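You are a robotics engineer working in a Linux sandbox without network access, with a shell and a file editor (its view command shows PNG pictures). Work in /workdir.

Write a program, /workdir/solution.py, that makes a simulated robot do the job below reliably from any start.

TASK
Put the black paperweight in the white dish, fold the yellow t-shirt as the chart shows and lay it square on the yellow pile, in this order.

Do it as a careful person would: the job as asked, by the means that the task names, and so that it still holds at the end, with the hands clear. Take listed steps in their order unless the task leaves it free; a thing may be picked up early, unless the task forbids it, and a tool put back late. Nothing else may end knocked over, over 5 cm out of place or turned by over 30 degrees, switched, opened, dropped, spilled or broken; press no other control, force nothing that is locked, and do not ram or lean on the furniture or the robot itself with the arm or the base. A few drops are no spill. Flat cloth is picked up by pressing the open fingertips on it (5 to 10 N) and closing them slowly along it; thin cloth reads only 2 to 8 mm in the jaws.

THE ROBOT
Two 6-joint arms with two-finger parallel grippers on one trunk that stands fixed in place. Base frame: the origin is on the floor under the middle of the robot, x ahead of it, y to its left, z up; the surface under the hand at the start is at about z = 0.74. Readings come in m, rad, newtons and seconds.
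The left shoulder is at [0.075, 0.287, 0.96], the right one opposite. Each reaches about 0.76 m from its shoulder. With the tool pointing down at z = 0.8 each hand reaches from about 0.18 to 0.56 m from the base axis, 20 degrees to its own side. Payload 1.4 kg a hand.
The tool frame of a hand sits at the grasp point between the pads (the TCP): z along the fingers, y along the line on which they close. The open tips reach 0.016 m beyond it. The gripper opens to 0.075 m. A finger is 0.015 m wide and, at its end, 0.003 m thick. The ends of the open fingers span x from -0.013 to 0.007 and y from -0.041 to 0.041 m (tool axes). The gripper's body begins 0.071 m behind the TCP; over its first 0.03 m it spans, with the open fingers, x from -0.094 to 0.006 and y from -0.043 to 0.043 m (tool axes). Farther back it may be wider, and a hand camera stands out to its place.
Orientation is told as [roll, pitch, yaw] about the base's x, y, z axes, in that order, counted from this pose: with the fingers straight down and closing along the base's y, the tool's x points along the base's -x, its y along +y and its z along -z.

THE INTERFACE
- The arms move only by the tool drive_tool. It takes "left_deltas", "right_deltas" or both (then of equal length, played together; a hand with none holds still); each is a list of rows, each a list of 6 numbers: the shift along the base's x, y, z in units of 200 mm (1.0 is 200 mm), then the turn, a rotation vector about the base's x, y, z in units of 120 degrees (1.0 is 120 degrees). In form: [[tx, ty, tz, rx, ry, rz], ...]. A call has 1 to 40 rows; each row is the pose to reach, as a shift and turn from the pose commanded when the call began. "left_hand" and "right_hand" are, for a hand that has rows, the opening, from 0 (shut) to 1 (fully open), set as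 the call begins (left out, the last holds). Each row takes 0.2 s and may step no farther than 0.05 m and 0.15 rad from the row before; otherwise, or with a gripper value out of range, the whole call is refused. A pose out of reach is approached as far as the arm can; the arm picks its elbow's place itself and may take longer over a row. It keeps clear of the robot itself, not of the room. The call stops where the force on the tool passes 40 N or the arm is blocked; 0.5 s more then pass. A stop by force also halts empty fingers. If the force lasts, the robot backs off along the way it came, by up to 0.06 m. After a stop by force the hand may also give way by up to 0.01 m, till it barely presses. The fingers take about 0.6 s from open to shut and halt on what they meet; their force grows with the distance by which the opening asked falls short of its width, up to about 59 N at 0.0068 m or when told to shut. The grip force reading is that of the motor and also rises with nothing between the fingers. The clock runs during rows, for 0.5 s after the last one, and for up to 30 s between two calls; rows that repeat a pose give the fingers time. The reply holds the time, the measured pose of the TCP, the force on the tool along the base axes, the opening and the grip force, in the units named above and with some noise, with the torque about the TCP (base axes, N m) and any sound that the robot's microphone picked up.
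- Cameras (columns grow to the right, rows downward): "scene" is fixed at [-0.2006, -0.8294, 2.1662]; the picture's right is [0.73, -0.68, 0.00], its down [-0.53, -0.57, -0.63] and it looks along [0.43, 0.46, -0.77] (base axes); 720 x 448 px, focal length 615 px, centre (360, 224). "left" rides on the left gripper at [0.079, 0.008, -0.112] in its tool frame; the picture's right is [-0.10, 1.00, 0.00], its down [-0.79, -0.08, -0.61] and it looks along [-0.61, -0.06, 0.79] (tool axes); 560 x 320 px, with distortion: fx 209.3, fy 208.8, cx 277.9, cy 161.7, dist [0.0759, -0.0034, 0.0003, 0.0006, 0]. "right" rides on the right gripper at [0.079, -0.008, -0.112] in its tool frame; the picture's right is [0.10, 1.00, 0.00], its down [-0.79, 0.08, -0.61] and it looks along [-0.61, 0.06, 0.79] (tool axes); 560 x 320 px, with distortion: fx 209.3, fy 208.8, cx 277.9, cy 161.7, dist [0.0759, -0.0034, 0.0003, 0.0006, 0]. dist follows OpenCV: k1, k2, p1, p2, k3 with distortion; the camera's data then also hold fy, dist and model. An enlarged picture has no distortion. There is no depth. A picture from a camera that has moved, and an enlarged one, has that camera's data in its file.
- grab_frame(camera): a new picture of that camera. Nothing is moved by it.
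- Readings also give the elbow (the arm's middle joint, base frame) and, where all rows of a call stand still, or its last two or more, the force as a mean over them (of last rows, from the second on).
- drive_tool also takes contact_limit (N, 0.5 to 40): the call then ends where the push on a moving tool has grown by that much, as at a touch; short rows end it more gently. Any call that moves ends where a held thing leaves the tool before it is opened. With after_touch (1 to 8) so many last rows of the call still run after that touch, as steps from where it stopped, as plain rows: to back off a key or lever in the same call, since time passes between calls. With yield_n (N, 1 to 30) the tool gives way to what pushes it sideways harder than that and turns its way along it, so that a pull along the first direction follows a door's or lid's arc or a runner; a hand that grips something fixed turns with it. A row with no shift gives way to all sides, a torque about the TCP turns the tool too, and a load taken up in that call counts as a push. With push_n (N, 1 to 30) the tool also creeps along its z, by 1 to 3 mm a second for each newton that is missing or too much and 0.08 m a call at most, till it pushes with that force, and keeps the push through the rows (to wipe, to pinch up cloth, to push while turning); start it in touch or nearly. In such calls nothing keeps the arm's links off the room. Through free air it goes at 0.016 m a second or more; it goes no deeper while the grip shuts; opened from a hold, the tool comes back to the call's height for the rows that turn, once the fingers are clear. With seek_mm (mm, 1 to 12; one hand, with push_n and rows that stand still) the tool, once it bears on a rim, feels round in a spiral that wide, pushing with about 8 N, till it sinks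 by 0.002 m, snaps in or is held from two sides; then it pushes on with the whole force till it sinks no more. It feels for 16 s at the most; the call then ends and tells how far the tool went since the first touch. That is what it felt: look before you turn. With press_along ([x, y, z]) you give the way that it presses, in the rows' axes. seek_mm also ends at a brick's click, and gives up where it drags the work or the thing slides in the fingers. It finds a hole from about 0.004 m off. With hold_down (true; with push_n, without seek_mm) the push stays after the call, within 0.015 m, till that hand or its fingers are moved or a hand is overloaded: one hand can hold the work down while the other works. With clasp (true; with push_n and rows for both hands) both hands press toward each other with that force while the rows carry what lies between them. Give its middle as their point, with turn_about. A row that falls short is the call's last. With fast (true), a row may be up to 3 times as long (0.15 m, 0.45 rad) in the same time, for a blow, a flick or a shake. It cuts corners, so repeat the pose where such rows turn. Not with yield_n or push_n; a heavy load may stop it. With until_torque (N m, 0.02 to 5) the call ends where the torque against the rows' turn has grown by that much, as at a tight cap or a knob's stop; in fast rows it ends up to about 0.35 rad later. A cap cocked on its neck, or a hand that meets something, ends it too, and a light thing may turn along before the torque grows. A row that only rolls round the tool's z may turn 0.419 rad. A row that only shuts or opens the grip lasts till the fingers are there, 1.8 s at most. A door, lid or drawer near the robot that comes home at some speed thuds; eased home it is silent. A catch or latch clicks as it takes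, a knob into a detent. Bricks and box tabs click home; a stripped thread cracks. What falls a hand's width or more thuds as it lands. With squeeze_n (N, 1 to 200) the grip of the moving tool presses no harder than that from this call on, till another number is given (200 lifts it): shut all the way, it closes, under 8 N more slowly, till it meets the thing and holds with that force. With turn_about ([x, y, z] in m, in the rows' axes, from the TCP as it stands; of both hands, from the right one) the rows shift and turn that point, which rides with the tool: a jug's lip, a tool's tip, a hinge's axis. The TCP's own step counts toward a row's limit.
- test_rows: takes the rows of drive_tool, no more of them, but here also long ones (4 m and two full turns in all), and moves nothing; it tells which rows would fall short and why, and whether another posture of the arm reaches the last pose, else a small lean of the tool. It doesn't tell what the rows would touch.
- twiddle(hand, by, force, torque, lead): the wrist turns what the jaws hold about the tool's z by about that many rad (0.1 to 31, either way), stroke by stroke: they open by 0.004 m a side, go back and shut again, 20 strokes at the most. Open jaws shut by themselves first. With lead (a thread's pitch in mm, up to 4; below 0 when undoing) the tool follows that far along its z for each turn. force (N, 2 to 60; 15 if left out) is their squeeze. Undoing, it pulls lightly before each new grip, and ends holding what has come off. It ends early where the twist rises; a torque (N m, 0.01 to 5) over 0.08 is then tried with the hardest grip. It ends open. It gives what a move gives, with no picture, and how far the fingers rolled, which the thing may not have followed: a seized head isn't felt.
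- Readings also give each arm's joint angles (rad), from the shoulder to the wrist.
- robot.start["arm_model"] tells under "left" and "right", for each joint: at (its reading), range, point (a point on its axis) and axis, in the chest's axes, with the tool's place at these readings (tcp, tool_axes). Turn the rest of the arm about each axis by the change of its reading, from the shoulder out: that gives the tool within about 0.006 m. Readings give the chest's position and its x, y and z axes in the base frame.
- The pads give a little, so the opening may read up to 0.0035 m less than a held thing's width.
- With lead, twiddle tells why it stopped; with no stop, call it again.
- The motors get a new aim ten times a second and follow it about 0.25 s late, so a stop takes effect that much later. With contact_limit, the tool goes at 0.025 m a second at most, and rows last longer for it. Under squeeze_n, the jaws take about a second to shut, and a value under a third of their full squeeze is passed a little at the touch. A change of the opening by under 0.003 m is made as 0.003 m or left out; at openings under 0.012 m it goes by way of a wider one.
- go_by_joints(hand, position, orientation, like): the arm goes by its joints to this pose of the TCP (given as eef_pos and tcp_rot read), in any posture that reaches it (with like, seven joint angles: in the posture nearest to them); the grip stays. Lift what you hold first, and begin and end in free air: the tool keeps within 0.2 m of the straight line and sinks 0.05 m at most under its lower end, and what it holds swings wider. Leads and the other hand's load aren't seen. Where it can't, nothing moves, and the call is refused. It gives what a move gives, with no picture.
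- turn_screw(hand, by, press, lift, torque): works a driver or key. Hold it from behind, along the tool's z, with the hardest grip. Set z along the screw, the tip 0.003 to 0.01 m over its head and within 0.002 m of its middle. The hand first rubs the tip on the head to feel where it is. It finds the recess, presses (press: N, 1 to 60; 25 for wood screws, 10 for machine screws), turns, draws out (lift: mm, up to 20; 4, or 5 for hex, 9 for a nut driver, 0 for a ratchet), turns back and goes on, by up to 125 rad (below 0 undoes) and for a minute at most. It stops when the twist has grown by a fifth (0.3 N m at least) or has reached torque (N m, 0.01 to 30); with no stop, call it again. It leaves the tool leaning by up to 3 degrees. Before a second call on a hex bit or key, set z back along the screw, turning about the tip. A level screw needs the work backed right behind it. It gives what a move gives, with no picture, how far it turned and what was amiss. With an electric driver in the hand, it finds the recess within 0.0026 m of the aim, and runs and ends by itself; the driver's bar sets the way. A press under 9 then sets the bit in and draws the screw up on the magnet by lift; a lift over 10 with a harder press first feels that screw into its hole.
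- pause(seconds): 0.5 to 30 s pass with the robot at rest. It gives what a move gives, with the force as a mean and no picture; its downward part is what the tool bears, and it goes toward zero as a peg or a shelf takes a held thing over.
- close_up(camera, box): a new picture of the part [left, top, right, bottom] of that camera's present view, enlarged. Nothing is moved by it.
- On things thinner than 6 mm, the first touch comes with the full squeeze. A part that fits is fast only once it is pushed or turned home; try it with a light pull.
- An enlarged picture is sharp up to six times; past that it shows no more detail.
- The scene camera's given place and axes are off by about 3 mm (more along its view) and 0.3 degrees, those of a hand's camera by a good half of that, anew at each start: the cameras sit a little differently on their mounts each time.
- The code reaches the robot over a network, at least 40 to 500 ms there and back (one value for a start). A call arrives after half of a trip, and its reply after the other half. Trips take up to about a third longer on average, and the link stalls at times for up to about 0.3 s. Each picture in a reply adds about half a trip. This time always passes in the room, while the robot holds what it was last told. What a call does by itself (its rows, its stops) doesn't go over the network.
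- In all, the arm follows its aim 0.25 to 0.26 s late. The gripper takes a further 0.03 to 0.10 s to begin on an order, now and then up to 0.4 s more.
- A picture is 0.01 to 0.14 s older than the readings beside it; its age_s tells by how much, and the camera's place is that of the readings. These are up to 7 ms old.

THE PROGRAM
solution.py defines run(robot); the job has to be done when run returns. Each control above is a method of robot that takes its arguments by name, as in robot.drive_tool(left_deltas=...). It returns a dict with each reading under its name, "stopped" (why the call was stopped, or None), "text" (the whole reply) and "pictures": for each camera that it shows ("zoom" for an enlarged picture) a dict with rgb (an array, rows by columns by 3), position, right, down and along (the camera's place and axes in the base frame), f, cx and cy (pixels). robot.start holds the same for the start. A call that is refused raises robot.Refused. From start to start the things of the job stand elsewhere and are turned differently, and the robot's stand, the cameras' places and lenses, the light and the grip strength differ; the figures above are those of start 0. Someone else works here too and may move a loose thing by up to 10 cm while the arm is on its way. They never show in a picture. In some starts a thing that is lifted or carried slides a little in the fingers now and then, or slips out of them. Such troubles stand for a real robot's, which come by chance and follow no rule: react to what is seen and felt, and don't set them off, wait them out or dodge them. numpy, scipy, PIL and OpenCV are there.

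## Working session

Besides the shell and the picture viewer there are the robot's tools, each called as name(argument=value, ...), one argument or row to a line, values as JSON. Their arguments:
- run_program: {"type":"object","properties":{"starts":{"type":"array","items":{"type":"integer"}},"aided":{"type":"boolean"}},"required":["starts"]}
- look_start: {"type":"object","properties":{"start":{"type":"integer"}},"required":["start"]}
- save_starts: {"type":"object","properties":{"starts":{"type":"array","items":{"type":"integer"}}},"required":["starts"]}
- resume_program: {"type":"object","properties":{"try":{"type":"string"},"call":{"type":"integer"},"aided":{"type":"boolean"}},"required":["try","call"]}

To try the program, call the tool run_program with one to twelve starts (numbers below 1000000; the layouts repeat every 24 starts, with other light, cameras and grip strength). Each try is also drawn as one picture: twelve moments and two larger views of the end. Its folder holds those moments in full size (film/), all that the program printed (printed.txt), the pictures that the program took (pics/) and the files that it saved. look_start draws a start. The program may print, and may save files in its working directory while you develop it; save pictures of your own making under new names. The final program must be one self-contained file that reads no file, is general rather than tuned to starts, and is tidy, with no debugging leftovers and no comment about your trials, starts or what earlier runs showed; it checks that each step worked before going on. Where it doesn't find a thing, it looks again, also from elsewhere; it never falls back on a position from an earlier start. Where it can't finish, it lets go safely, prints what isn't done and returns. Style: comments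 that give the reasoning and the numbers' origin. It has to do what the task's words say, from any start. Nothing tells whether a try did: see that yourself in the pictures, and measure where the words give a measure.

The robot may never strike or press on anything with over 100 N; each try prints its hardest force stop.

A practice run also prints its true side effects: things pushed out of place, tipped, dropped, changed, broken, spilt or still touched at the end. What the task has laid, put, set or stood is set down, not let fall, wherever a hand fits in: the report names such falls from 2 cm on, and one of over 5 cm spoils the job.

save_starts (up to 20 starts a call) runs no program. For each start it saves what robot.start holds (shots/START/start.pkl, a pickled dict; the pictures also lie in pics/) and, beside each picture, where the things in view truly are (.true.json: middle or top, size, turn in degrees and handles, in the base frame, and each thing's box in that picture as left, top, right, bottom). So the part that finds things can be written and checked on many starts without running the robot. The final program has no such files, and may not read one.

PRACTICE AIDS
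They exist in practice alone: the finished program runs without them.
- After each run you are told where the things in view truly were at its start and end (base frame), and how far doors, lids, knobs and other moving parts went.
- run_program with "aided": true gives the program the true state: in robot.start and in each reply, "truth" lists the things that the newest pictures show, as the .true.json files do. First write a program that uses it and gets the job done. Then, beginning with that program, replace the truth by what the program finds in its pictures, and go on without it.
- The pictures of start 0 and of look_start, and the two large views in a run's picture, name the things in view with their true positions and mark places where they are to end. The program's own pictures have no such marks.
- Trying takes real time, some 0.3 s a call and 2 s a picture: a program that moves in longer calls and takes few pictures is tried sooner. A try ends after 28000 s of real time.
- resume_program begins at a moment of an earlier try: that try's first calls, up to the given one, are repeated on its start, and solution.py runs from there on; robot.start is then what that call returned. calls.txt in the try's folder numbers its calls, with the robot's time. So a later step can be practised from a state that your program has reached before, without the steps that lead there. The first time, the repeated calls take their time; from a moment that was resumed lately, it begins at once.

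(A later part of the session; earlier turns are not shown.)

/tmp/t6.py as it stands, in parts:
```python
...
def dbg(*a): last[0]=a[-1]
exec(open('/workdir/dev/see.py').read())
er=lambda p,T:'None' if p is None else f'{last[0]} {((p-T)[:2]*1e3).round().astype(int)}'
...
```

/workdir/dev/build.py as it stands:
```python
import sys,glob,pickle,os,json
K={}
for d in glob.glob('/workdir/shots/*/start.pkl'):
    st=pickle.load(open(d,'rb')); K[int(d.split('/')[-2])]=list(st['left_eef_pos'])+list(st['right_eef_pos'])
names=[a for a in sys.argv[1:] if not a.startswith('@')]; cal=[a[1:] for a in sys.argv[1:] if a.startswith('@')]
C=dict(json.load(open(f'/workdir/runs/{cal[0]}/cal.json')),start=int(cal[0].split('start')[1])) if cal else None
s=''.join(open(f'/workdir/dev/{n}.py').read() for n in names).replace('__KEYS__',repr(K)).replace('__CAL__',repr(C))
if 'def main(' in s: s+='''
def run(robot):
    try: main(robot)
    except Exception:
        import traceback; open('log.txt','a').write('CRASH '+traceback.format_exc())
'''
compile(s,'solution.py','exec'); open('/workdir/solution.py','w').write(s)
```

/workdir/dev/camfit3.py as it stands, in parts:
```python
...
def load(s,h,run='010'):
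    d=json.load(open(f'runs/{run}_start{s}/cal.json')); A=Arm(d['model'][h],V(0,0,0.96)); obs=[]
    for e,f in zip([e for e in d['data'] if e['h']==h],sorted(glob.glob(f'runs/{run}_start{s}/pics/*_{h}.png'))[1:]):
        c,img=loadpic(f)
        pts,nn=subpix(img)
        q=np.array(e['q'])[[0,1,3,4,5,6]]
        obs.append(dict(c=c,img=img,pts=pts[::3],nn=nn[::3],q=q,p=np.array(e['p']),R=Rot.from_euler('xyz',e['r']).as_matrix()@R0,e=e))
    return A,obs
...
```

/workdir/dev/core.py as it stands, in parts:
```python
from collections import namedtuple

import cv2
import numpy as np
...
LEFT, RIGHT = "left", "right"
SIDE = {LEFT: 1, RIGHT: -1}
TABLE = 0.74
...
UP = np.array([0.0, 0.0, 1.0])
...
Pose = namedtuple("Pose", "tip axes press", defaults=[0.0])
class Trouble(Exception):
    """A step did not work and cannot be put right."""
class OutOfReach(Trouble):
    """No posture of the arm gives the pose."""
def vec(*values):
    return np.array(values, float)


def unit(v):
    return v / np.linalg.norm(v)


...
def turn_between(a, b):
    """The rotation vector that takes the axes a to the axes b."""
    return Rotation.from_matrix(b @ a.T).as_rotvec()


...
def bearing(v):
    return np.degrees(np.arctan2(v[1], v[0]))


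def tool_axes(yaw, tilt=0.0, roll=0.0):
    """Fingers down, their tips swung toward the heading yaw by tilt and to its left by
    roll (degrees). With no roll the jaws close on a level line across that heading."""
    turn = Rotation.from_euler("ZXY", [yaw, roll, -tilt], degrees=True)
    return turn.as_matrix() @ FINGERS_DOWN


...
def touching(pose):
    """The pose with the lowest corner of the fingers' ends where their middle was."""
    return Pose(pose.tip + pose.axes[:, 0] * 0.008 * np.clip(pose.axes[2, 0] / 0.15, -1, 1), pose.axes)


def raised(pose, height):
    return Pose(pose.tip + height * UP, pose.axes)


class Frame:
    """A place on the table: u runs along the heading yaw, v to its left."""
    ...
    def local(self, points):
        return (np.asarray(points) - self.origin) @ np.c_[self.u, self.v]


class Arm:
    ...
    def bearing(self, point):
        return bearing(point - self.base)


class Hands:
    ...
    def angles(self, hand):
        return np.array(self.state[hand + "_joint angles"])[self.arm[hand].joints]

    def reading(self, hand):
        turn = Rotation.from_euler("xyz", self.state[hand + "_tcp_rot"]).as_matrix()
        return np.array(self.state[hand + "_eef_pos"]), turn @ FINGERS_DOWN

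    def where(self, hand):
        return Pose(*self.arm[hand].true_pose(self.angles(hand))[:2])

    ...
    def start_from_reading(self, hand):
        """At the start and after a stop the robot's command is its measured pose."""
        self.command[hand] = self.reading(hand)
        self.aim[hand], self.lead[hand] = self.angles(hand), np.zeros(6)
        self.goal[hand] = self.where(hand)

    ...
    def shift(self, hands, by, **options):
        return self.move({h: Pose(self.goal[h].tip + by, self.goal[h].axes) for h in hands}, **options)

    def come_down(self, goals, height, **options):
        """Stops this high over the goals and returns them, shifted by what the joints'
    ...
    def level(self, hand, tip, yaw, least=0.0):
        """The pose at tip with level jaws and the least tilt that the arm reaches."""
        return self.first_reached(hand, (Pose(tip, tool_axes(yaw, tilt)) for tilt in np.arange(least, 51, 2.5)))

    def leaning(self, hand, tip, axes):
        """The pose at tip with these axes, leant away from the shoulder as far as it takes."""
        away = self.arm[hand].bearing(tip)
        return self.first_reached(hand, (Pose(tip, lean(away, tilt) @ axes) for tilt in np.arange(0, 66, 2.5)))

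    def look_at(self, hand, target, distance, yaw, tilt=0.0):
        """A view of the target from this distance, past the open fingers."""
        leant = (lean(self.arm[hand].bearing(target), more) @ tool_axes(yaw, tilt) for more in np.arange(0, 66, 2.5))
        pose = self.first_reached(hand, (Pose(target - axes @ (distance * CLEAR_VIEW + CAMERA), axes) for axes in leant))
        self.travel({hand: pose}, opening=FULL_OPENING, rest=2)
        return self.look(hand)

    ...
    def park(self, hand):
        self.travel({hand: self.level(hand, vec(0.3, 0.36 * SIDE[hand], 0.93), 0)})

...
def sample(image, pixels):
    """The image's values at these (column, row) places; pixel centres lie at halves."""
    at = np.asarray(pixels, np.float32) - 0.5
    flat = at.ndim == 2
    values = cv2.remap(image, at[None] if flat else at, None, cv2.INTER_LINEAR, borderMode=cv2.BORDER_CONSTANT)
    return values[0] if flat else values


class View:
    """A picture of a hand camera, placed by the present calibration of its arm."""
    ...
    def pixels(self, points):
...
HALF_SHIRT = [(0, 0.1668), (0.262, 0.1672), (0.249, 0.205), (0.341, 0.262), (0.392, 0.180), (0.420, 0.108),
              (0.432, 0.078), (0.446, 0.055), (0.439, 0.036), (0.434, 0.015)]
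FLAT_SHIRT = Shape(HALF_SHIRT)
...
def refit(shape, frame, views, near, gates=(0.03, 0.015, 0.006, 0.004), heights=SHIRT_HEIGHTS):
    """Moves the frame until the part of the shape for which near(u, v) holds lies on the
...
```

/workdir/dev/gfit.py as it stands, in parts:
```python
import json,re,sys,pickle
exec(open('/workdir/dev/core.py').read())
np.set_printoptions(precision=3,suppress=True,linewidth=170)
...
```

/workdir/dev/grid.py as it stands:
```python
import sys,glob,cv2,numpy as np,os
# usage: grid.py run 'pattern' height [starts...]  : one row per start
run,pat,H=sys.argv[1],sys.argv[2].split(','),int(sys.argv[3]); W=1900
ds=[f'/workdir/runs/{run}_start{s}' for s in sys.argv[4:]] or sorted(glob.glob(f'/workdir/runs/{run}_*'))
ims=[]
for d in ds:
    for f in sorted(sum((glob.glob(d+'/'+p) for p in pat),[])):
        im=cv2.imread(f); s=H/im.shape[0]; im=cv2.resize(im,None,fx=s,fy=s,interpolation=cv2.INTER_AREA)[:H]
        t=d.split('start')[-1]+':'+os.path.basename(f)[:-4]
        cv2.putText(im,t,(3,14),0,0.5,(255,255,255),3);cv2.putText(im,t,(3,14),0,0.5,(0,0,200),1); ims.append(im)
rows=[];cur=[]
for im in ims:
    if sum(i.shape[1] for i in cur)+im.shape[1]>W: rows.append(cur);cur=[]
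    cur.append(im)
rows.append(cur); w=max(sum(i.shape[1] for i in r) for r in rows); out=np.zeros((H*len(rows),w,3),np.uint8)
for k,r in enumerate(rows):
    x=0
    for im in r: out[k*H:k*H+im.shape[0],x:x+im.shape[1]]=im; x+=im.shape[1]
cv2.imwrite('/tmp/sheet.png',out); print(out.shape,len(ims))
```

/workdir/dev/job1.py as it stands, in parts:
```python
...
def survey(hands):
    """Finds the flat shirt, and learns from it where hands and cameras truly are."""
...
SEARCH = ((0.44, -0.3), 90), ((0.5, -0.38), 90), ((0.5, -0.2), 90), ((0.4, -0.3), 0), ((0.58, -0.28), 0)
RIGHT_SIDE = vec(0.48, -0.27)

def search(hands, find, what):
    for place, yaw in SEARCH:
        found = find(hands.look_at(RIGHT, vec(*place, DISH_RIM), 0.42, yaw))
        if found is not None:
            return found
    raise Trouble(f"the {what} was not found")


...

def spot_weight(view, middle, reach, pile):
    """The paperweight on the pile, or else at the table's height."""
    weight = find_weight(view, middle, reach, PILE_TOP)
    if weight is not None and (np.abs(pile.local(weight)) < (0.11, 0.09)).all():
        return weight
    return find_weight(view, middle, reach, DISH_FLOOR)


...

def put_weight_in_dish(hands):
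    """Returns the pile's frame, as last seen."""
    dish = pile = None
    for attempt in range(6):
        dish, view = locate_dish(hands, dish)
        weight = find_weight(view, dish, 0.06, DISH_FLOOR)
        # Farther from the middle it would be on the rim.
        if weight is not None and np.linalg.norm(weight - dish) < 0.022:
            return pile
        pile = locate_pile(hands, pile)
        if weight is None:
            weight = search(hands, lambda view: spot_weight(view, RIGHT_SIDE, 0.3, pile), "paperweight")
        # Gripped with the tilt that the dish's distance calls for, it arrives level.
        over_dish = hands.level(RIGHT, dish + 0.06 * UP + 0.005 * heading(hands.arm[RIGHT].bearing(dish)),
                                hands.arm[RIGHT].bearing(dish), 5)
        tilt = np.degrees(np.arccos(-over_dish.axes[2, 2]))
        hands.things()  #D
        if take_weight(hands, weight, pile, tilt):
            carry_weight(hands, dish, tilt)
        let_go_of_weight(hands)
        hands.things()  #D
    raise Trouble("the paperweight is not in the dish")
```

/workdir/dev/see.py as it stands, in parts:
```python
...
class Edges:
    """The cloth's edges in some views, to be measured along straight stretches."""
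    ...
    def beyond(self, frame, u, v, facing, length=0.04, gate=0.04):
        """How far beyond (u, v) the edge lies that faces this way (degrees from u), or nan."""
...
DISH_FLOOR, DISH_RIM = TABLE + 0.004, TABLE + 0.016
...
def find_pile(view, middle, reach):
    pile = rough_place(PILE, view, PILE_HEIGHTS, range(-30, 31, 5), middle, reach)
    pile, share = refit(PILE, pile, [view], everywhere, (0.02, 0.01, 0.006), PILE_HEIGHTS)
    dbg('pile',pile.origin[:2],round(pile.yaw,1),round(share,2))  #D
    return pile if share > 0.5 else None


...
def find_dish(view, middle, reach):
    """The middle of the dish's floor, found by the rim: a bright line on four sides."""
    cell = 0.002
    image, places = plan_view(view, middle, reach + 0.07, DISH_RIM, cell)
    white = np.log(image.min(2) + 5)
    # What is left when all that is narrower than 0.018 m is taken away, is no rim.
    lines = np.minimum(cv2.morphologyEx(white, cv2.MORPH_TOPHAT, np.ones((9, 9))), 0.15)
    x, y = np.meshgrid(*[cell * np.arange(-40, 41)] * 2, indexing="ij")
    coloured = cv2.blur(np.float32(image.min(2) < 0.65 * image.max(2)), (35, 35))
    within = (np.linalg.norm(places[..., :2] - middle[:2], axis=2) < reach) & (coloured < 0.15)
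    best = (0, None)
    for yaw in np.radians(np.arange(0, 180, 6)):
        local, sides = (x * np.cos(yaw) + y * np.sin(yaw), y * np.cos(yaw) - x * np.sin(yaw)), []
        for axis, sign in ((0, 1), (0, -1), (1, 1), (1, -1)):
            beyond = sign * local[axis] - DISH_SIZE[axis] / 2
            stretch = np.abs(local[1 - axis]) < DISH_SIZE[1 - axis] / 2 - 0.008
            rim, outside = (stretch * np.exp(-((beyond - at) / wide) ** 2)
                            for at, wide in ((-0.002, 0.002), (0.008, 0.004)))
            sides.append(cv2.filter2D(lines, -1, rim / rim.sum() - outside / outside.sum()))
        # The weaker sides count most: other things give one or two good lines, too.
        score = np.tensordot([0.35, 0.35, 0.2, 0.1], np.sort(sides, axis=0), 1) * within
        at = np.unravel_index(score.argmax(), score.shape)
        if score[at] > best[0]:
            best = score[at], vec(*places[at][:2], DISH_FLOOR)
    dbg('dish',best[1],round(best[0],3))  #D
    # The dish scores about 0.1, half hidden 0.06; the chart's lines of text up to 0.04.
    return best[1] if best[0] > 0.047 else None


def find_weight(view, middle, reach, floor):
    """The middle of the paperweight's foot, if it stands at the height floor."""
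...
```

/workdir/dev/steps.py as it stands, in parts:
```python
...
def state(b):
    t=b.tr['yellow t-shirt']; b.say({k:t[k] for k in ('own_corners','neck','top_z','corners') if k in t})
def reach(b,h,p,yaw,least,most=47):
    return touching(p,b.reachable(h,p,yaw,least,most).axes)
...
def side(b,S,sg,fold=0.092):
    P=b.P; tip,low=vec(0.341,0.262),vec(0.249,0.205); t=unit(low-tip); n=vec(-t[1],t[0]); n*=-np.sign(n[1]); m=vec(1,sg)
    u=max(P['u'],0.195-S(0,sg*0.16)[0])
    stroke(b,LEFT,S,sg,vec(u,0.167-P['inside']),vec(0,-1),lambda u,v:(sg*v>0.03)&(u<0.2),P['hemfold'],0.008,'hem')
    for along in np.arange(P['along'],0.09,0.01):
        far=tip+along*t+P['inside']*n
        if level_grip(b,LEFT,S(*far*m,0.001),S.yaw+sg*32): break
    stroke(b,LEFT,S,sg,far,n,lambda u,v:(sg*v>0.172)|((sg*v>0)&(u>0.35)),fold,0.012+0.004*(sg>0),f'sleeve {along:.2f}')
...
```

```bash
cd /workdir; python3 - <<'E'
s=open('dev/see.py').read()
s=s.replace("(35, 35))","(51, 51))").replace("coloured < 0.15","coloured < 0.12")
open('dev/see.py','w').write(s)
s=open('dev/job1.py').read()
old=s[s.index("def search(hands"):s.index("def spot_weight")]
new='''def right_side(hands):
    """Returns search(find), which yields what find makes of one view after another of the
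    table's right side. Each picture is taken when it is first needed."""
    views = []

    def search(find):
        for i, (place, yaw) in enumerate(SEARCH):
            if i == len(views):
                views.append(hands.look_at(RIGHT, vec(*place, DISH_RIM), 0.42, yaw))
            found = find(views[i])
            if found is not None:
                yield found

    return search


def first(findings, what):
    for found in findings:
        if found is not None:
            return found
    raise Trouble(f"the {what} was not found")


def piles(search):
    return search(lambda view: find_pile(view, vec(0.38, -0.28), 0.2))


def confirm_dish(hands, near):
    """The dish and the view that shows it from close by, if it is near there."""
    for _ in range(2):
        view = hands.look_at(RIGHT, near, 0.25, hands.arm[RIGHT].bearing(near))
        near, before = find_dish(view, near, 0.13), near
        if near is None:
            return None
        if np.linalg.norm(near - before) < 0.03:
            return near, view
    return None


'''
s=s.replace(old,new)
old=s[s.index("def put_weight_in_dish"):s.index("        # Gripped with the tilt")]
new='''def put_weight_in_dish(hands):
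    known = []
    for _ in range(6):
        search = right_side(hands)
        dishes = chain(known, search(lambda view: find_dish(view, RIGHT_SIDE, 0.3)))
        dish, view = first((confirm_dish(hands, near) for near in dishes), "dish")
        known = [dish]
        weight = find_weight(view, dish, 0.06, DISH_FLOOR)
        # Farther from the middle it would be on the rim.
        if weight is not None and np.linalg.norm(weight - dish) < 0.025:
            return
        pile = first(piles(search), "pile")
        if weight is None:
            weight = first(search(lambda view: spot_weight(view, RIGHT_SIDE, 0.3, pile)), "paperweight")
'''
s=s.replace(old,new)
open('dev/job1.py','w').write(s)
s=open('dev/core.py').read()
s=s.replace("from collections import namedtuple\n","from collections import namedtuple\nfrom itertools import chain\n"); open('dev/core.py','w').write(s)
E
python3 /tmp/t6.py | grep dish | cut -c1-150 
cat > dev/job2.py <<'E'


# ---------------------------------------------------------------------------- handling cloth

def pinch(hands, grips, inward, opening):
    """Takes the cloth's edge that lies between the fingers. The inner finger stays on the
    cloth while the outer one slides in under the edge, so the hand moves inward by half
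    the opening. Returns whether all hands hold cloth."""
    hands.move({h: [raised(grip, 0.05)] for h, grip in grips.items()}, opening=opening)
    grips = hands.come_down(grips, 0.014, tag='low')  #T
    if not grips or hands.move({h: [grip, grip._replace(press=6)] for h, grip in grips.items()}, speed=0.06, tag='press'):  #T
        return False
    for share in 0.5, 1:
        closing = {h: Pose(grip.tip + share * opening / 2 * inward, grip.axes, 6) for h, grip in grips.items()}
        if hands.move(closing, opening=(1 - share) * opening, speed=0.05, squeeze_n=30, rest=2 * (share == 1), tag='pinch'*(share==1)):  #T
            return False
    return holds_cloth(hands, grips)


def holds_cloth(hands, which):
    """Two layers read 0.0014 m and more; empty jaws read under 0.0002 m."""
    return all(hands.opening(hand) > 0.0006 for hand in which)


def let_go(hands, which, by=np.zeros(3), opening=0.025):
    """Opens while moving on by so much, which lays the gripped edge out flat, and rises."""
    hands.shift(which, by, opening=opening, speed=0.06)
    hands.shift(which, 0.06 * UP, speed=0.15)


# ---------------------------------------------------------------------------- sides and sleeves in

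# The chart's width is 0.18 m, the pile's 0.179 to 0.189. A fold bulges little past its line.
HALF_WIDTH = 0.092
CUFF_TOP, CUFF_FOOT = vec(*HALF_SHIRT[3]), vec(*HALF_SHIRT[2])
ALONG_CUFF = unit(CUFF_FOOT - CUFF_TOP)
INTO_SLEEVE = vec(-ALONG_CUFF[1], ALONG_CUFF[0])
CUFF_ANGLE = bearing(-ALONG_CUFF)
STRIP_HEIGHTS = TABLE + 0.003, TABLE + 0.006


def sleeve_hand(hands, shirt, side):
    """The hand with the shorter way to the farther end of the sleeve's path."""
    ends = [shirt(0.31, side * v) for v in (0.235, -0.03)]
    return min(SIDE, key=lambda hand: max(np.linalg.norm(end - hands.arm[hand].base) for end in ends))


def find_sleeve(hands, hand, shirt, side):
    """The frame of a flat shirt whose sleeve lies where this one does."""
    def sleeve(u, v):
        return (side * v > 0.172) | ((side * v > 0) & (u > 0.35))

    target = shirt(0.3, side * 0.19)
    for distance, turn in (0.27, 0), (0.33, 25), (0.33, -25):
        view = hands.look_at(hand, target, distance, hands.arm[hand].bearing(target) + turn)
        frame, share = refit(FLAT_SHIRT, shirt, [view], sleeve)
        dbg('sleeve',hand,round(share,2),(shirt.local(frame(0.31,side*0.23))-[0.31,side*0.23])*1e3,round(frame.yaw-shirt.yaw,1))  #D
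        if share > 0.5:
            return frame
    raise Trouble("a sleeve was not found lying flat")


def cuff_grip(hands, hand, sleeve, side):
    """The place on the cuff (u, v on the left half) and the pose to pinch it. Near the
    cuff's top the pull keeps the shoulder taut; lower down is easier to reach."""
    for along in np.arange(0.035, 0.09, 0.01):
        place = CUFF_TOP + along * ALONG_CUFF + 0.016 * INTO_SLEEVE
        with suppress(OutOfReach):
            pose = hands.level(hand, sleeve(*place * (1, side), 0.001), sleeve.yaw + side * (90 - CUFF_ANGLE) * 0 + side * CUFF_ANGLE)
            dbg('along',round(along,3),'tilt',np.degrees(np.arccos(-pose.axes[2,2])).round())  #D
            return place, touching(pose)
    raise OutOfReach("a cuff is out of reach")


def fold_side(hands, shirt, side, line):
    """Draws the sleeve over to its mirror image about the line; the side follows it."""
    hand, mirror, opening = sleeve_hand(hands, shirt, side), vec(1, side), 0.03
    hands.park(LEFT if hand == RIGHT else RIGHT)
    for _ in range(3):
        sleeve = find_sleeve(hands, hand, shirt, side)
        place, grip = cuff_grip(hands, hand, sleeve, side)
        if pinch(hands, {hand: grip}, sleeve(*INTO_SLEEVE * mirror) - sleeve.origin, opening):
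            break
        let_go(hands, [hand], opening=opening)
    else:
        raise Trouble("a cuff could not be pinched")
    place = place + INTO_SLEEVE * opening / 2
    start, radius = shirt.local(sleeve(*place * mirror)) * mirror, place[1] - line
    # The bend takes up 0.005 m. Ending 0.011 m nearer the collar draws the hem's end in as far.
    end = vec(place[0] + P['end'], line - radius + 0.005)
    # The second sleeve lands on the first.
    landing = 0.014 + 0.002 * side
    path = []
    # A low arc peels the side over; a high one would lift the body and drag it along.
    for share, arch, rise in (0.1, 0.3, 0.4), (0.3, 0.6, 0.8), (0.5, 0.68, 1), (0.7, 0.52, 1), (0.9, 0.2, 1), (1, 0, 1):
        tip = shirt(*(start + share * (end - start)) * mirror, 0.001 + P['sarc'] * arch * radius + rise * landing)
        yaw = shirt.yaw + side * CUFF_ANGLE * (1 - 2 * share)
        try:
            path.append(touching(hands.level(hand, tip, yaw)))
        except OutOfReach:
            path.append(touching(hands.leaning(hand, tip, tool_axes(yaw, 30))))
    hands.move({hand: path}, speed=0.12, tag='over')  #T
    let_go(hands, [hand], 0.035 * (shirt(*INTO_SLEEVE * (-1, side)) - shirt.origin))


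def view_of(hands, frame, u, v=0.0):
    """A view of all the shirt's length, from over (u, v)."""
    return hands.look_at(LEFT, frame(u, v), 0.38, frame.yaw - 90, -12)


def collar(u, v):
    return (np.abs(v) < 0.07) & (u > 0.4)


STATIONS = np.array([0.025, 0.07, 0.12, 0.17, 0.22, 0.27, 0.32, 0.37])


def side_edges(edges, frame, side):
    """How far from the middle the folded edge lies at each of the stations."""
    return np.array([0.11 + edges.beyond(frame, u, side * 0.11, side * 90, gate=0.07) for u in STATIONS])


def fold_sides(hands, shirt):
    fold_side(hands, shirt, -1, P['line'])
    hands.park(RIGHT)
    views = [view_of(hands, shirt, 0.22, v) for v in (-0.01, 0.13)]
    shirt, share = refit(FLAT_SHIRT, shirt, views, lambda u, v: v > -0.04)
    right = side_edges(Edges(views[:1], STRIP_HEIGHTS), shirt, -1)
    dbg('right edge',(right*1e3).round(),round(share,2)); hands.draw('a',views[0],shirt)  #D
    fold_side(hands, shirt, 1, P['line'])
    return shirt


def locate_strip(hands, strip):
    """The frame of the shirt with both sides in: from the hem's middle toward the neck."""
    for v in 0, -0.04, 0.04:
        view = view_of(hands, strip, 0.22, v)
        top, share = refit(FLAT_SHIRT, strip, [view], collar)
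        edges = Edges([view], STRIP_HEIGHTS)
        left, right = (side_edges(edges, strip, side) for side in (1, -1))
        seen = np.isfinite(left + right)
        hem = edges.beyond(strip, 0, 0, 180, length=0.12)
        dbg('strip',(left*1e3).round(),(right*1e3).round(),((left+right)*1e3).round(),round(share,2),round(hem,3))  #D
        if share > 0.5 and seen.sum() > 3 and np.isfinite(hem):
            slope, middle = np.polyfit(STATIONS[seen], (left - right)[seen] / 2, 1)
            strip = Frame(*strip(-hem, middle)[:2], strip.yaw + np.degrees(slope))
            dbg('neck',strip.local(top(0.434,0))*1e3); hands.draw('b',view,strip)  #D
            return strip
    raise Trouble("the shirt was not found with its sides folded in")
E
sed -i 's/sleeve.yaw + side \* (90 - CUFF_ANGLE) \* 0 + side \* CUFF_ANGLE/sleeve.yaw + side * CUFF_ANGLE/' dev/job2.py
sed -i 's/^from itertools import chain/from contextlib import suppress\nfrom itertools import chain/' dev/core.py
python3 - <<'E'
import numpy as np
t=np.array([0.249-0.341,0.205-0.262]);t/=np.linalg.norm(t); print(t,[-t[1],t[0]],np.degrees(np.arctan2(-t[1],-t[0])))
E
cat > dev/dbg.py <<'E'

# ---- development helpers
import time, json, pickle
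np.set_printoptions(precision=4, suppress=True, linewidth=190)
KEYS = __KEYS__
CAL = __CAL__
LOG=open('log.txt','a')
def dbg(*a): print('   ',*[np.round(x,3 if np.nanmax(np.abs(x),initial=0)<1.5 else 0) if isinstance(x,np.ndarray) else x for x in a],file=LOG,flush=True)
class Dbg(Hands):
    def __init__(s, robot):
        if CAL: robot.start.setdefault('arm_model',CAL['model']); robot.start.setdefault('chest position',[0,0,0.96])
        super().__init__(robot); s.n=0; s.pics=True; s.t0=time.time(); s.scene=robot.start.get('pictures',{}).get('scene'); s.tr={}; s.note(robot.start)
        p=np.r_[robot.start['left_eef_pos'],robot.start['right_eef_pos']]
        s.start=min(KEYS,key=lambda k:np.linalg.norm(p-KEYS[k]))
        if CAL:
            s.start=CAL['start']; s.scene=None; json.dump(CAL,open('cal.json','w'))
            for h in SIDE:
                s.arm[h].error=np.array(CAL['error'][h]); p=np.array(s.state[h+'_eef_pos']); r=list(s.state[h+'_tcp_rot'])
                s.start_from_reading(h)
                s.call('go_by_joints',hand=h,position=p.tolist(),orientation=r,like=list(s.state[h+'_joint angles']))
            s.n=0
    def note(s,r):
        for o in r.get('truth',[]):
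            if o['name']=='folded yellow t-shirt' and o['centre'][2]<0.76: continue
            s.tr[o['name']]=o
    def say(s,*a): print(*a,file=LOG,flush=True)
    def call(s, control, **kw):
        r=super().call(control,**kw); s.n+=1; s.note(r)
        if r.get('stopped'): s.say(f'   !![{s.n}] STOP',str(r['stopped'])[:200])
        for l in r['text'].split('\n'):
            if 'reach' in l or 'sound' in l or 'hear' in l or 'left the' in l: s.say(f'   !![{s.n}]',l[:260])
        return r
    def move(s, paths, tag='', **kw):
        r=super().move(paths,**kw)
        far=any(np.linalg.norm(s.where(h).tip-s.goal[h].tip)>0.016 for h in paths)
        if tag or far: s.say(f"[{s.n}] {tag or 'FAR':6} t={s.state['time']:.0f} w={time.time()-s.t0:.0f} "+' | '.join(f"{h[0]} {s.where(h).tip.round(3)} e={((s.where(h).tip-s.goal[h].tip)*1e3).round().astype(int)} {np.degrees(np.linalg.norm(turn_between(s.where(h).axes,s.goal[h].axes))):.0f}d F={np.round(s.state[h+'_wrist_force']).astype(int)} o={s.opening(h)*1e3:.1f}" for h in paths))
        return r
    def look(s,h):
        pic=s.call('grab_frame',camera=h)['pictures'][h]; a=(pic,s.angles(h),*s.reading(h))
        pickle.dump(dict(pic={k:(np.array(v) if hasattr(v,'shape') else v) for k,v in dict(pic).items()},q=a[1],tcp=a[2],tool=a[3],h=h,error=s.arm[h].error,truth=dict(s.tr),model=s.robot.start['arm_model'][h]),open(f'{s.n:03d}_{h}.pkl','wb'))
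        return View(pic,s.arm[h],*a[1:])
    def surveyed(s,S,n):
        json.dump(dict(model=s.robot.start['arm_model'],error={h:s.arm[h].error.tolist() for h in SIDE},S=[*S.origin[:2],S.yaw]),open('cal.json','w'))
        if 'yellow t-shirt' in s.tr: T=s.true_shirt(); s.say('shirt',np.r_[(S.origin-T.origin)[:2]*1e3,S.yaw-T.yaw].round(1),n)
    def things(s):
        if s.tr: s.say('    T',*[np.round(s.tr[n]['centre'],3) if n in s.tr else None for n in ('black paperweight','white dish','folded yellow t-shirt')])
    def mark(s,name,F):
        s.say(f'MARK {name} call {s.n}'); c=json.load(open('cal.json')); c[name]=[*F.origin[:2],F.yaw]; json.dump(c,open('cal.json','w'))
    def zoom(s, p, half=0.15):
        if s.scene is None: s.scene = s.call('grab_frame',camera='scene')['pictures']['scene']
        c = s.scene
        d = np.array(p)-c['position']; z = d@c['along']
        u = c['cx']+c['f']*(d@c['right'])/z; v = c['cy']+c['f']*(d@c['down'])/z; w = c['f']*half/z
        try: s.save('z',s.call('close_up', camera='scene', box=[int(max(0,u-w*1.3)), int(max(0,v-w)), int(min(720,u+w*1.3)), int(min(448,v+w))])['pictures']['zoom']['rgb'])
        except Exception as e: s.say('zoom',e)
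    def tips(s,h,name=None):
        p=s.call('close_up',camera=h,box=[170,60,390,200])['pictures']['zoom']
        if name: s.save(name,p['rgb'])
    def save(s,name,rgb): cv2.imwrite(f'{s.n:03d}_{name}.png',np.clip(rgb*min(2.5,max(1,215/np.percentile(rgb,97))),0,255).astype(np.uint8)[...,::-1])
    def true_shirt(s):
        c=np.array(s.tr['yellow t-shirt']['own_corners']); o=(c[0]+c[1])/2; return Frame(o[0],o[1],bearing((c[2]+c[3])/2-o))
    def draw(s,name,w,S): s.top(name,[w],S,marks=[[(0,0.091),(0.43,0.091),(0.43,-0.091),(0,-0.091)]],u=(-0.03,0.47),v=(-0.125,0.125))
    def top(s,name,views,F,u=(-0.05,0.5),v=(-0.28,0.28),z=0.005,marks=()):
        U,W=np.meshgrid(np.arange(u[1],u[0],-0.001),np.arange(v[1],v[0],-0.001),indexing='ij')
        P=F.origin+U[...,None]*F.u+W[...,None]*F.v+z*UP; out=[]
        for w in views:
            im=np.clip(sample(w.rgb,w.pixels(P)),0,255).astype(np.uint8)
            for m in marks: cv2.polylines(im,[np.array([((v[1]-b)*1e3,(u[1]-a)*1e3) for a,b in m]).round().astype(np.int32)],True,(200,0,0),1)
            out.append(im)
        s.save(name,np.hstack(out))
P=dict(end=0.011,sarc=0.42,line=0.092)
E
cat > dev/e22.py <<'E'

def main(robot):
    b=Dbg(robot); S=survey(b); b.park(LEFT); put_weight_in_dish(b); b.things(); b.mark('shirt',S)
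    S=fold_sides(b,S); S=locate_strip(b,S); b.mark('strip',S)
E
python3 dev/build.py core see dbg job1 job2 e22
```

```text
0 | dish | 0.09 [-2 -7] | 0.098 [-2 -6] | 0.066 [-2 -6] | 0.117 [ 0 -6] | neg | 0.037 | 0.015
1 | dish | 0.078 [-1 -4] | 0.07 [ 0 -2] | None | 0.069 [ 2 -2] | neg | 0.035 | 0.015
2 | dish | 0.095 [-6 -6] | 0.1 [2 0] | 0.057 [-14  -8] | 0.115 [8 0] | neg | 0.044 | 0.016
3 | dish | 0.062 [-5 -6] | 0.108 [ 0 -4] | 0.064 [ 0 -4] | 0.11 [ 0 -2] | neg | 0.038 | 0.024
4 | dish | 0.048 [ 0 -7] | 0.093 [ 4 -6] | 0.059 [-8 -4] | 0.115 [ 6 -6] | neg | 0.029 | 0.011
5 | dish | 0.065 [-6 -7] | 0.109 [-6  0] | 0.074 [-6  2] | 0.099 [-4  2] | neg | 0.04 | 0.012
30 | dish | 0.106 [-1 -4] | 0.105 [-2 -2] | 0.064 [-14  -4] | 0.096 [2 0] | neg | 0.038 | 0.012
31 | dish | None | 0.104 [ 2 -2] | 0.068 [ 2 -2] | 0.112 [ 4 -4] | neg | 0.032 | 0
32 | dish | 0.108 [-2 -5] | 0.113 [ 2 -4] | 0.056 [-2 -2] | 0.109 [ 2 -2] | neg | 0.039 | 0.013
33 | dish | 0.068 [-5 -4] | 0.081 [-2 -4] | 0.071 [-2  0] | 0.113 [-2  0] | neg | 0.035 | 0.015
[-0.85006817 -0.52667267] [np.float64(0.5266726717167607), np.float64(-0.850068171893719)] 31.780915092983413
```

run_program(
  starts=[5,7],
  aided=true,
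)

```text
start 5: the program ran to its end; ended at 100 s after 61 calls; force stops 0; side effects: none; picture: runs/033_start5/film.png
truly, at the start (base frame, m): black paperweight middle [0.389, -0.257, 0.794], turned -89.0 degrees; tee dish top [0.652, -0.187, 0.744], turned -100.0 degrees; yellow t-shirt middle [0.512, 0.146, 0.742], its own corners (two of the hem, then the upper outer ends) [[0.28, -0.02, 0.742], [0.281, 0.313, 0.742], [0.628, 0.398, 0.743], [0.626, -0.107, 0.743]], the middle of its top edge [0.715, 0.145, 0.742], 100% lying open; folded yellow t-shirt middle [0.407, -0.259, 0.771], turned -88.0 degrees; folded yellow t-shirt middle [0.405, -0.255, 0.75], turned -90.0 degrees
truly, at the end (base frame, m): black paperweight middle [0.652, -0.19, 0.756], turned -87.0 degrees; tee dish top [0.652, -0.187, 0.744], turned -100.0 degrees; yellow t-shirt middle [0.509, 0.149, 0.748], its own corners (two of the hem, then the upper outer ends) [[0.292, 0.065, 0.749], [0.283, 0.236, 0.747], [0.625, 0.101, 0.761], [0.605, 0.207, 0.759]], the middle of its top edge [0.708, 0.138, 0.742], 54% lying open; folded yellow t-shirt middle [0.407, -0.259, 0.771], turned -88.0 degrees; folded yellow t-shirt middle [0.405, -0.255, 0.75], turned -90.0 degrees; white dish middle [0.652, -0.187, 0.748], turned -100.0 degrees; tote lid middle [0.545, -0.725, 0.886], turned 180.0 degrees

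start 7: the program ran to its end; ended at 112 s after 63 calls; force stops 0; side effects: none; picture: runs/033_start7/film.png
truly, at the start (base frame, m): black paperweight middle [0.301, -0.292, 0.794], turned -91.0 degrees; tee dish top [0.532, -0.391, 0.744], turned -77.0 degrees; yellow t-shirt middle [0.406, 0.029, 0.742], its own corners (two of the hem, then the upper outer ends) [[0.179, -0.143, 0.742], [0.17, 0.189, 0.742], [0.514, 0.284, 0.743], [0.527, -0.22, 0.743]], the middle of its top edge [0.609, 0.034, 0.742], 100% lying open; folded yellow t-shirt middle [0.319, -0.296, 0.771], turned -90.0 degrees; folded yellow t-shirt middle [0.317, -0.293, 0.75], turned -93.0 degrees; white dish middle [0.532, -0.391, 0.748], turned -77.0 degrees
truly, at the end (base frame, m): black paperweight middle [0.524, -0.39, 0.756], turned -104.0 degrees; tee dish top [0.532, -0.391, 0.744], turned -77.0 degrees; yellow t-shirt middle [0.426, 0.029, 0.747], its own corners (two of the hem, then the upper outer ends) [[0.202, -0.048, 0.747], [0.201, 0.066, 0.746], [0.552, -0.02, 0.761], [0.542, 0.072, 0.757]], the middle of its top edge [0.62, 0.047, 0.742], 52% lying open; folded yellow t-shirt middle [0.319, -0.296, 0.771], turned -90.0 degrees; folded yellow t-shirt middle [0.317, -0.293, 0.75], turned -93.0 degrees; white dish middle [0.532, -0.391, 0.748], turned -77.0 degrees
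```

```bash
cd /workdir; cut -c1-190 runs/033_start5/log.txt; cut -c1-190 runs/033_start7/log.txt | tail -22; python3 dev/grid.py 033 '*_a.png,*_b.png' 500
```

```text
shirt [ 0.6  7.4 -0.8] [235, 212, 253, 311, 208, 254, 243, 291]
    dish [ 0.644 -0.192  0.744] 0.082
    dish [ 0.646 -0.186  0.744] 0.111
    weight None 0.012
    pile [ 0.401 -0.256] -0.4 0.95
    weight [ 0.385 -0.256  0.782] 0.0012
    T [ 0.389 -0.257  0.794] [ 0.652 -0.187  0.748] [ 0.407 -0.259  0.771]
    weight [ 0.383 -0.253  0.782] 0.0043
[23] grip   t=37 w=39 r [ 0.39  -0.25   0.785] e=[-4  0 -4] 1d F=[0 1 2] o=44.3
[25] carry  t=41 w=43 r [ 0.647 -0.19   0.8  ] e=[-3 -5 -4] 1d F=[-7 -1 -1] o=44.3
    dish [ 0.644 -0.186  0.744] 0.073
[28] put    t=44 w=49 r [ 0.654 -0.186  0.75 ] e=[-6 -5 -1] 1d F=[-8 -3  4] o=44.3
    T [ 0.652 -0.19   0.756] [ 0.652 -0.187  0.748] [ 0.407 -0.259  0.771]
    dish [ 0.648 -0.186  0.744] 0.101
    weight [ 0.652 -0.187  0.744] 0.0006
    T [ 0.652 -0.19   0.756] [ 0.652 -0.187  0.748] [ 0.407 -0.259  0.771]
MARK shirt call 32
    sleeve left 1.0 [ 2. -5.] -0.3
    along 0.035 tilt 48.0
[37] low    t=57 w=64 l [ 0.602 -0.088  0.761] e=[-1  1  0] 0d F=[-3  4  2] o=30.1
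[38] press  t=58 w=69 l [ 0.608 -0.092  0.759] e=[ 5 -1 12] 3d F=[-1  2 10] o=30.1
[40] pinch  t=61 w=87 l [ 0.607 -0.086  0.751] e=[-4 -8  4] 2d F=[-4  0  8] o=2.8
[41] over   t=66 w=113 l [0.633 0.178 0.769] e=[ 7 -2 11] 2d F=[-1  1  1] o=2.8
[42] FAR    t=67 w=122 l [0.621 0.203 0.778] e=[13 -7 20] 4d F=[ 0 -1  4] o=25.1
    right edge [88. 88. 88. 87. 84. 81. 78. 76.] 0.56
    sleeve left 0.88 [-1.345  1.187] -0.5
    along 0.035 tilt 20.0
[53] low    t=86 w=146 l [0.598 0.388 0.754] e=[-4 -1 -4] 1d F=[1 0 0] o=29.5
[54] press  t=87 w=151 l [0.607 0.389 0.747] e=[ 1 -2  3] 1d F=[-3 -1  9] o=29.5
[56] pinch  t=90 w=170 l [0.609 0.385 0.747] e=[-5  7  3] 1d F=[-4  0 10] o=3.4
[57] over   t=94 w=197 l [0.621 0.13  0.76 ] e=[-5  8 -1] 1d F=[-6  3  3] o=3.4
    strip [110. 106. 103.  97.  90.  85.  80.  76.] [88. 87. 89. 90. 91. 92. 95. 95.] [198. 193. 192. 187. 181. 177. 174. 171.] 1.0 -0.002
    neck [427.  -3.]
MARK strip call 61
[30] put    t=51 w=55 r [ 0.533 -0.393  0.747] e=[-5  3 -4] 1d F=[-6  2  3] o=44.5
    T [ 0.524 -0.39   0.756] [ 0.532 -0.391  0.748] [ 0.319 -0.296  0.771]
    dish [ 0.534 -0.394  0.744] 0.108
    weight [ 0.523 -0.393  0.744] 0.004
    T [ 0.524 -0.39   0.756] [ 0.532 -0.391  0.748] [ 0.319 -0.296  0.771]
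MARK shirt call 34
    sleeve right 0.94 [-2. -1.] -1.0
    along 0.035 tilt 0.0
[39] low    t=64 w=68 r [ 0.495 -0.199  0.756] e=[-4  0  1] 1d F=[0 1 1] o=29.6
[40] press  t=66 w=73 r [ 0.502 -0.199  0.74 ] e=[-1  0 -1] 0d F=[-3  0  8] o=29.6
[42] pinch  t=69 w=94 r [ 0.504 -0.193  0.741] e=[-7 -7  0] 2d F=[ 0 -2  9] o=3.1
[43] over   t=73 w=121 r [0.52  0.064 0.759] e=[ 0 -1  3] 2d F=[1 1 0] o=3.1
    right edge [100.  97.  95.  91.  90.  91.  95. 100.] 0.65
    sleeve left 0.9 [-0. -2.] 0.7
    along 0.035 tilt 0.0
[55] low    t=96 w=158 l [0.483 0.268 0.755] e=[-6 -2  0] 1d F=[-1  1  1] o=30.4
[56] press  t=98 w=167 l [0.491 0.269 0.742] e=[-4 -2  1] 0d F=[ 0 -1  9] o=29.6
[58] pinch  t=101 w=188 l [0.493 0.265 0.742] e=[-11   6   1] 2d F=[-3  2  7] o=3.5
[59] over   t=105 w=214 l [0.532 0.015 0.759] e=[-4  3  0] 1d F=[-5  3  1] o=3.5
    strip [83. 81. 81. 83. 82. 82. 84. 85.] [ 96.  96.  96.  95.  95.  98. 101. 104.] [179. 178. 178. 177. 177. 180. 185. 189.] 1.0 -0.004
    neck [430.   4.]
MARK strip call 63
(500, 1000, 3) 4
```

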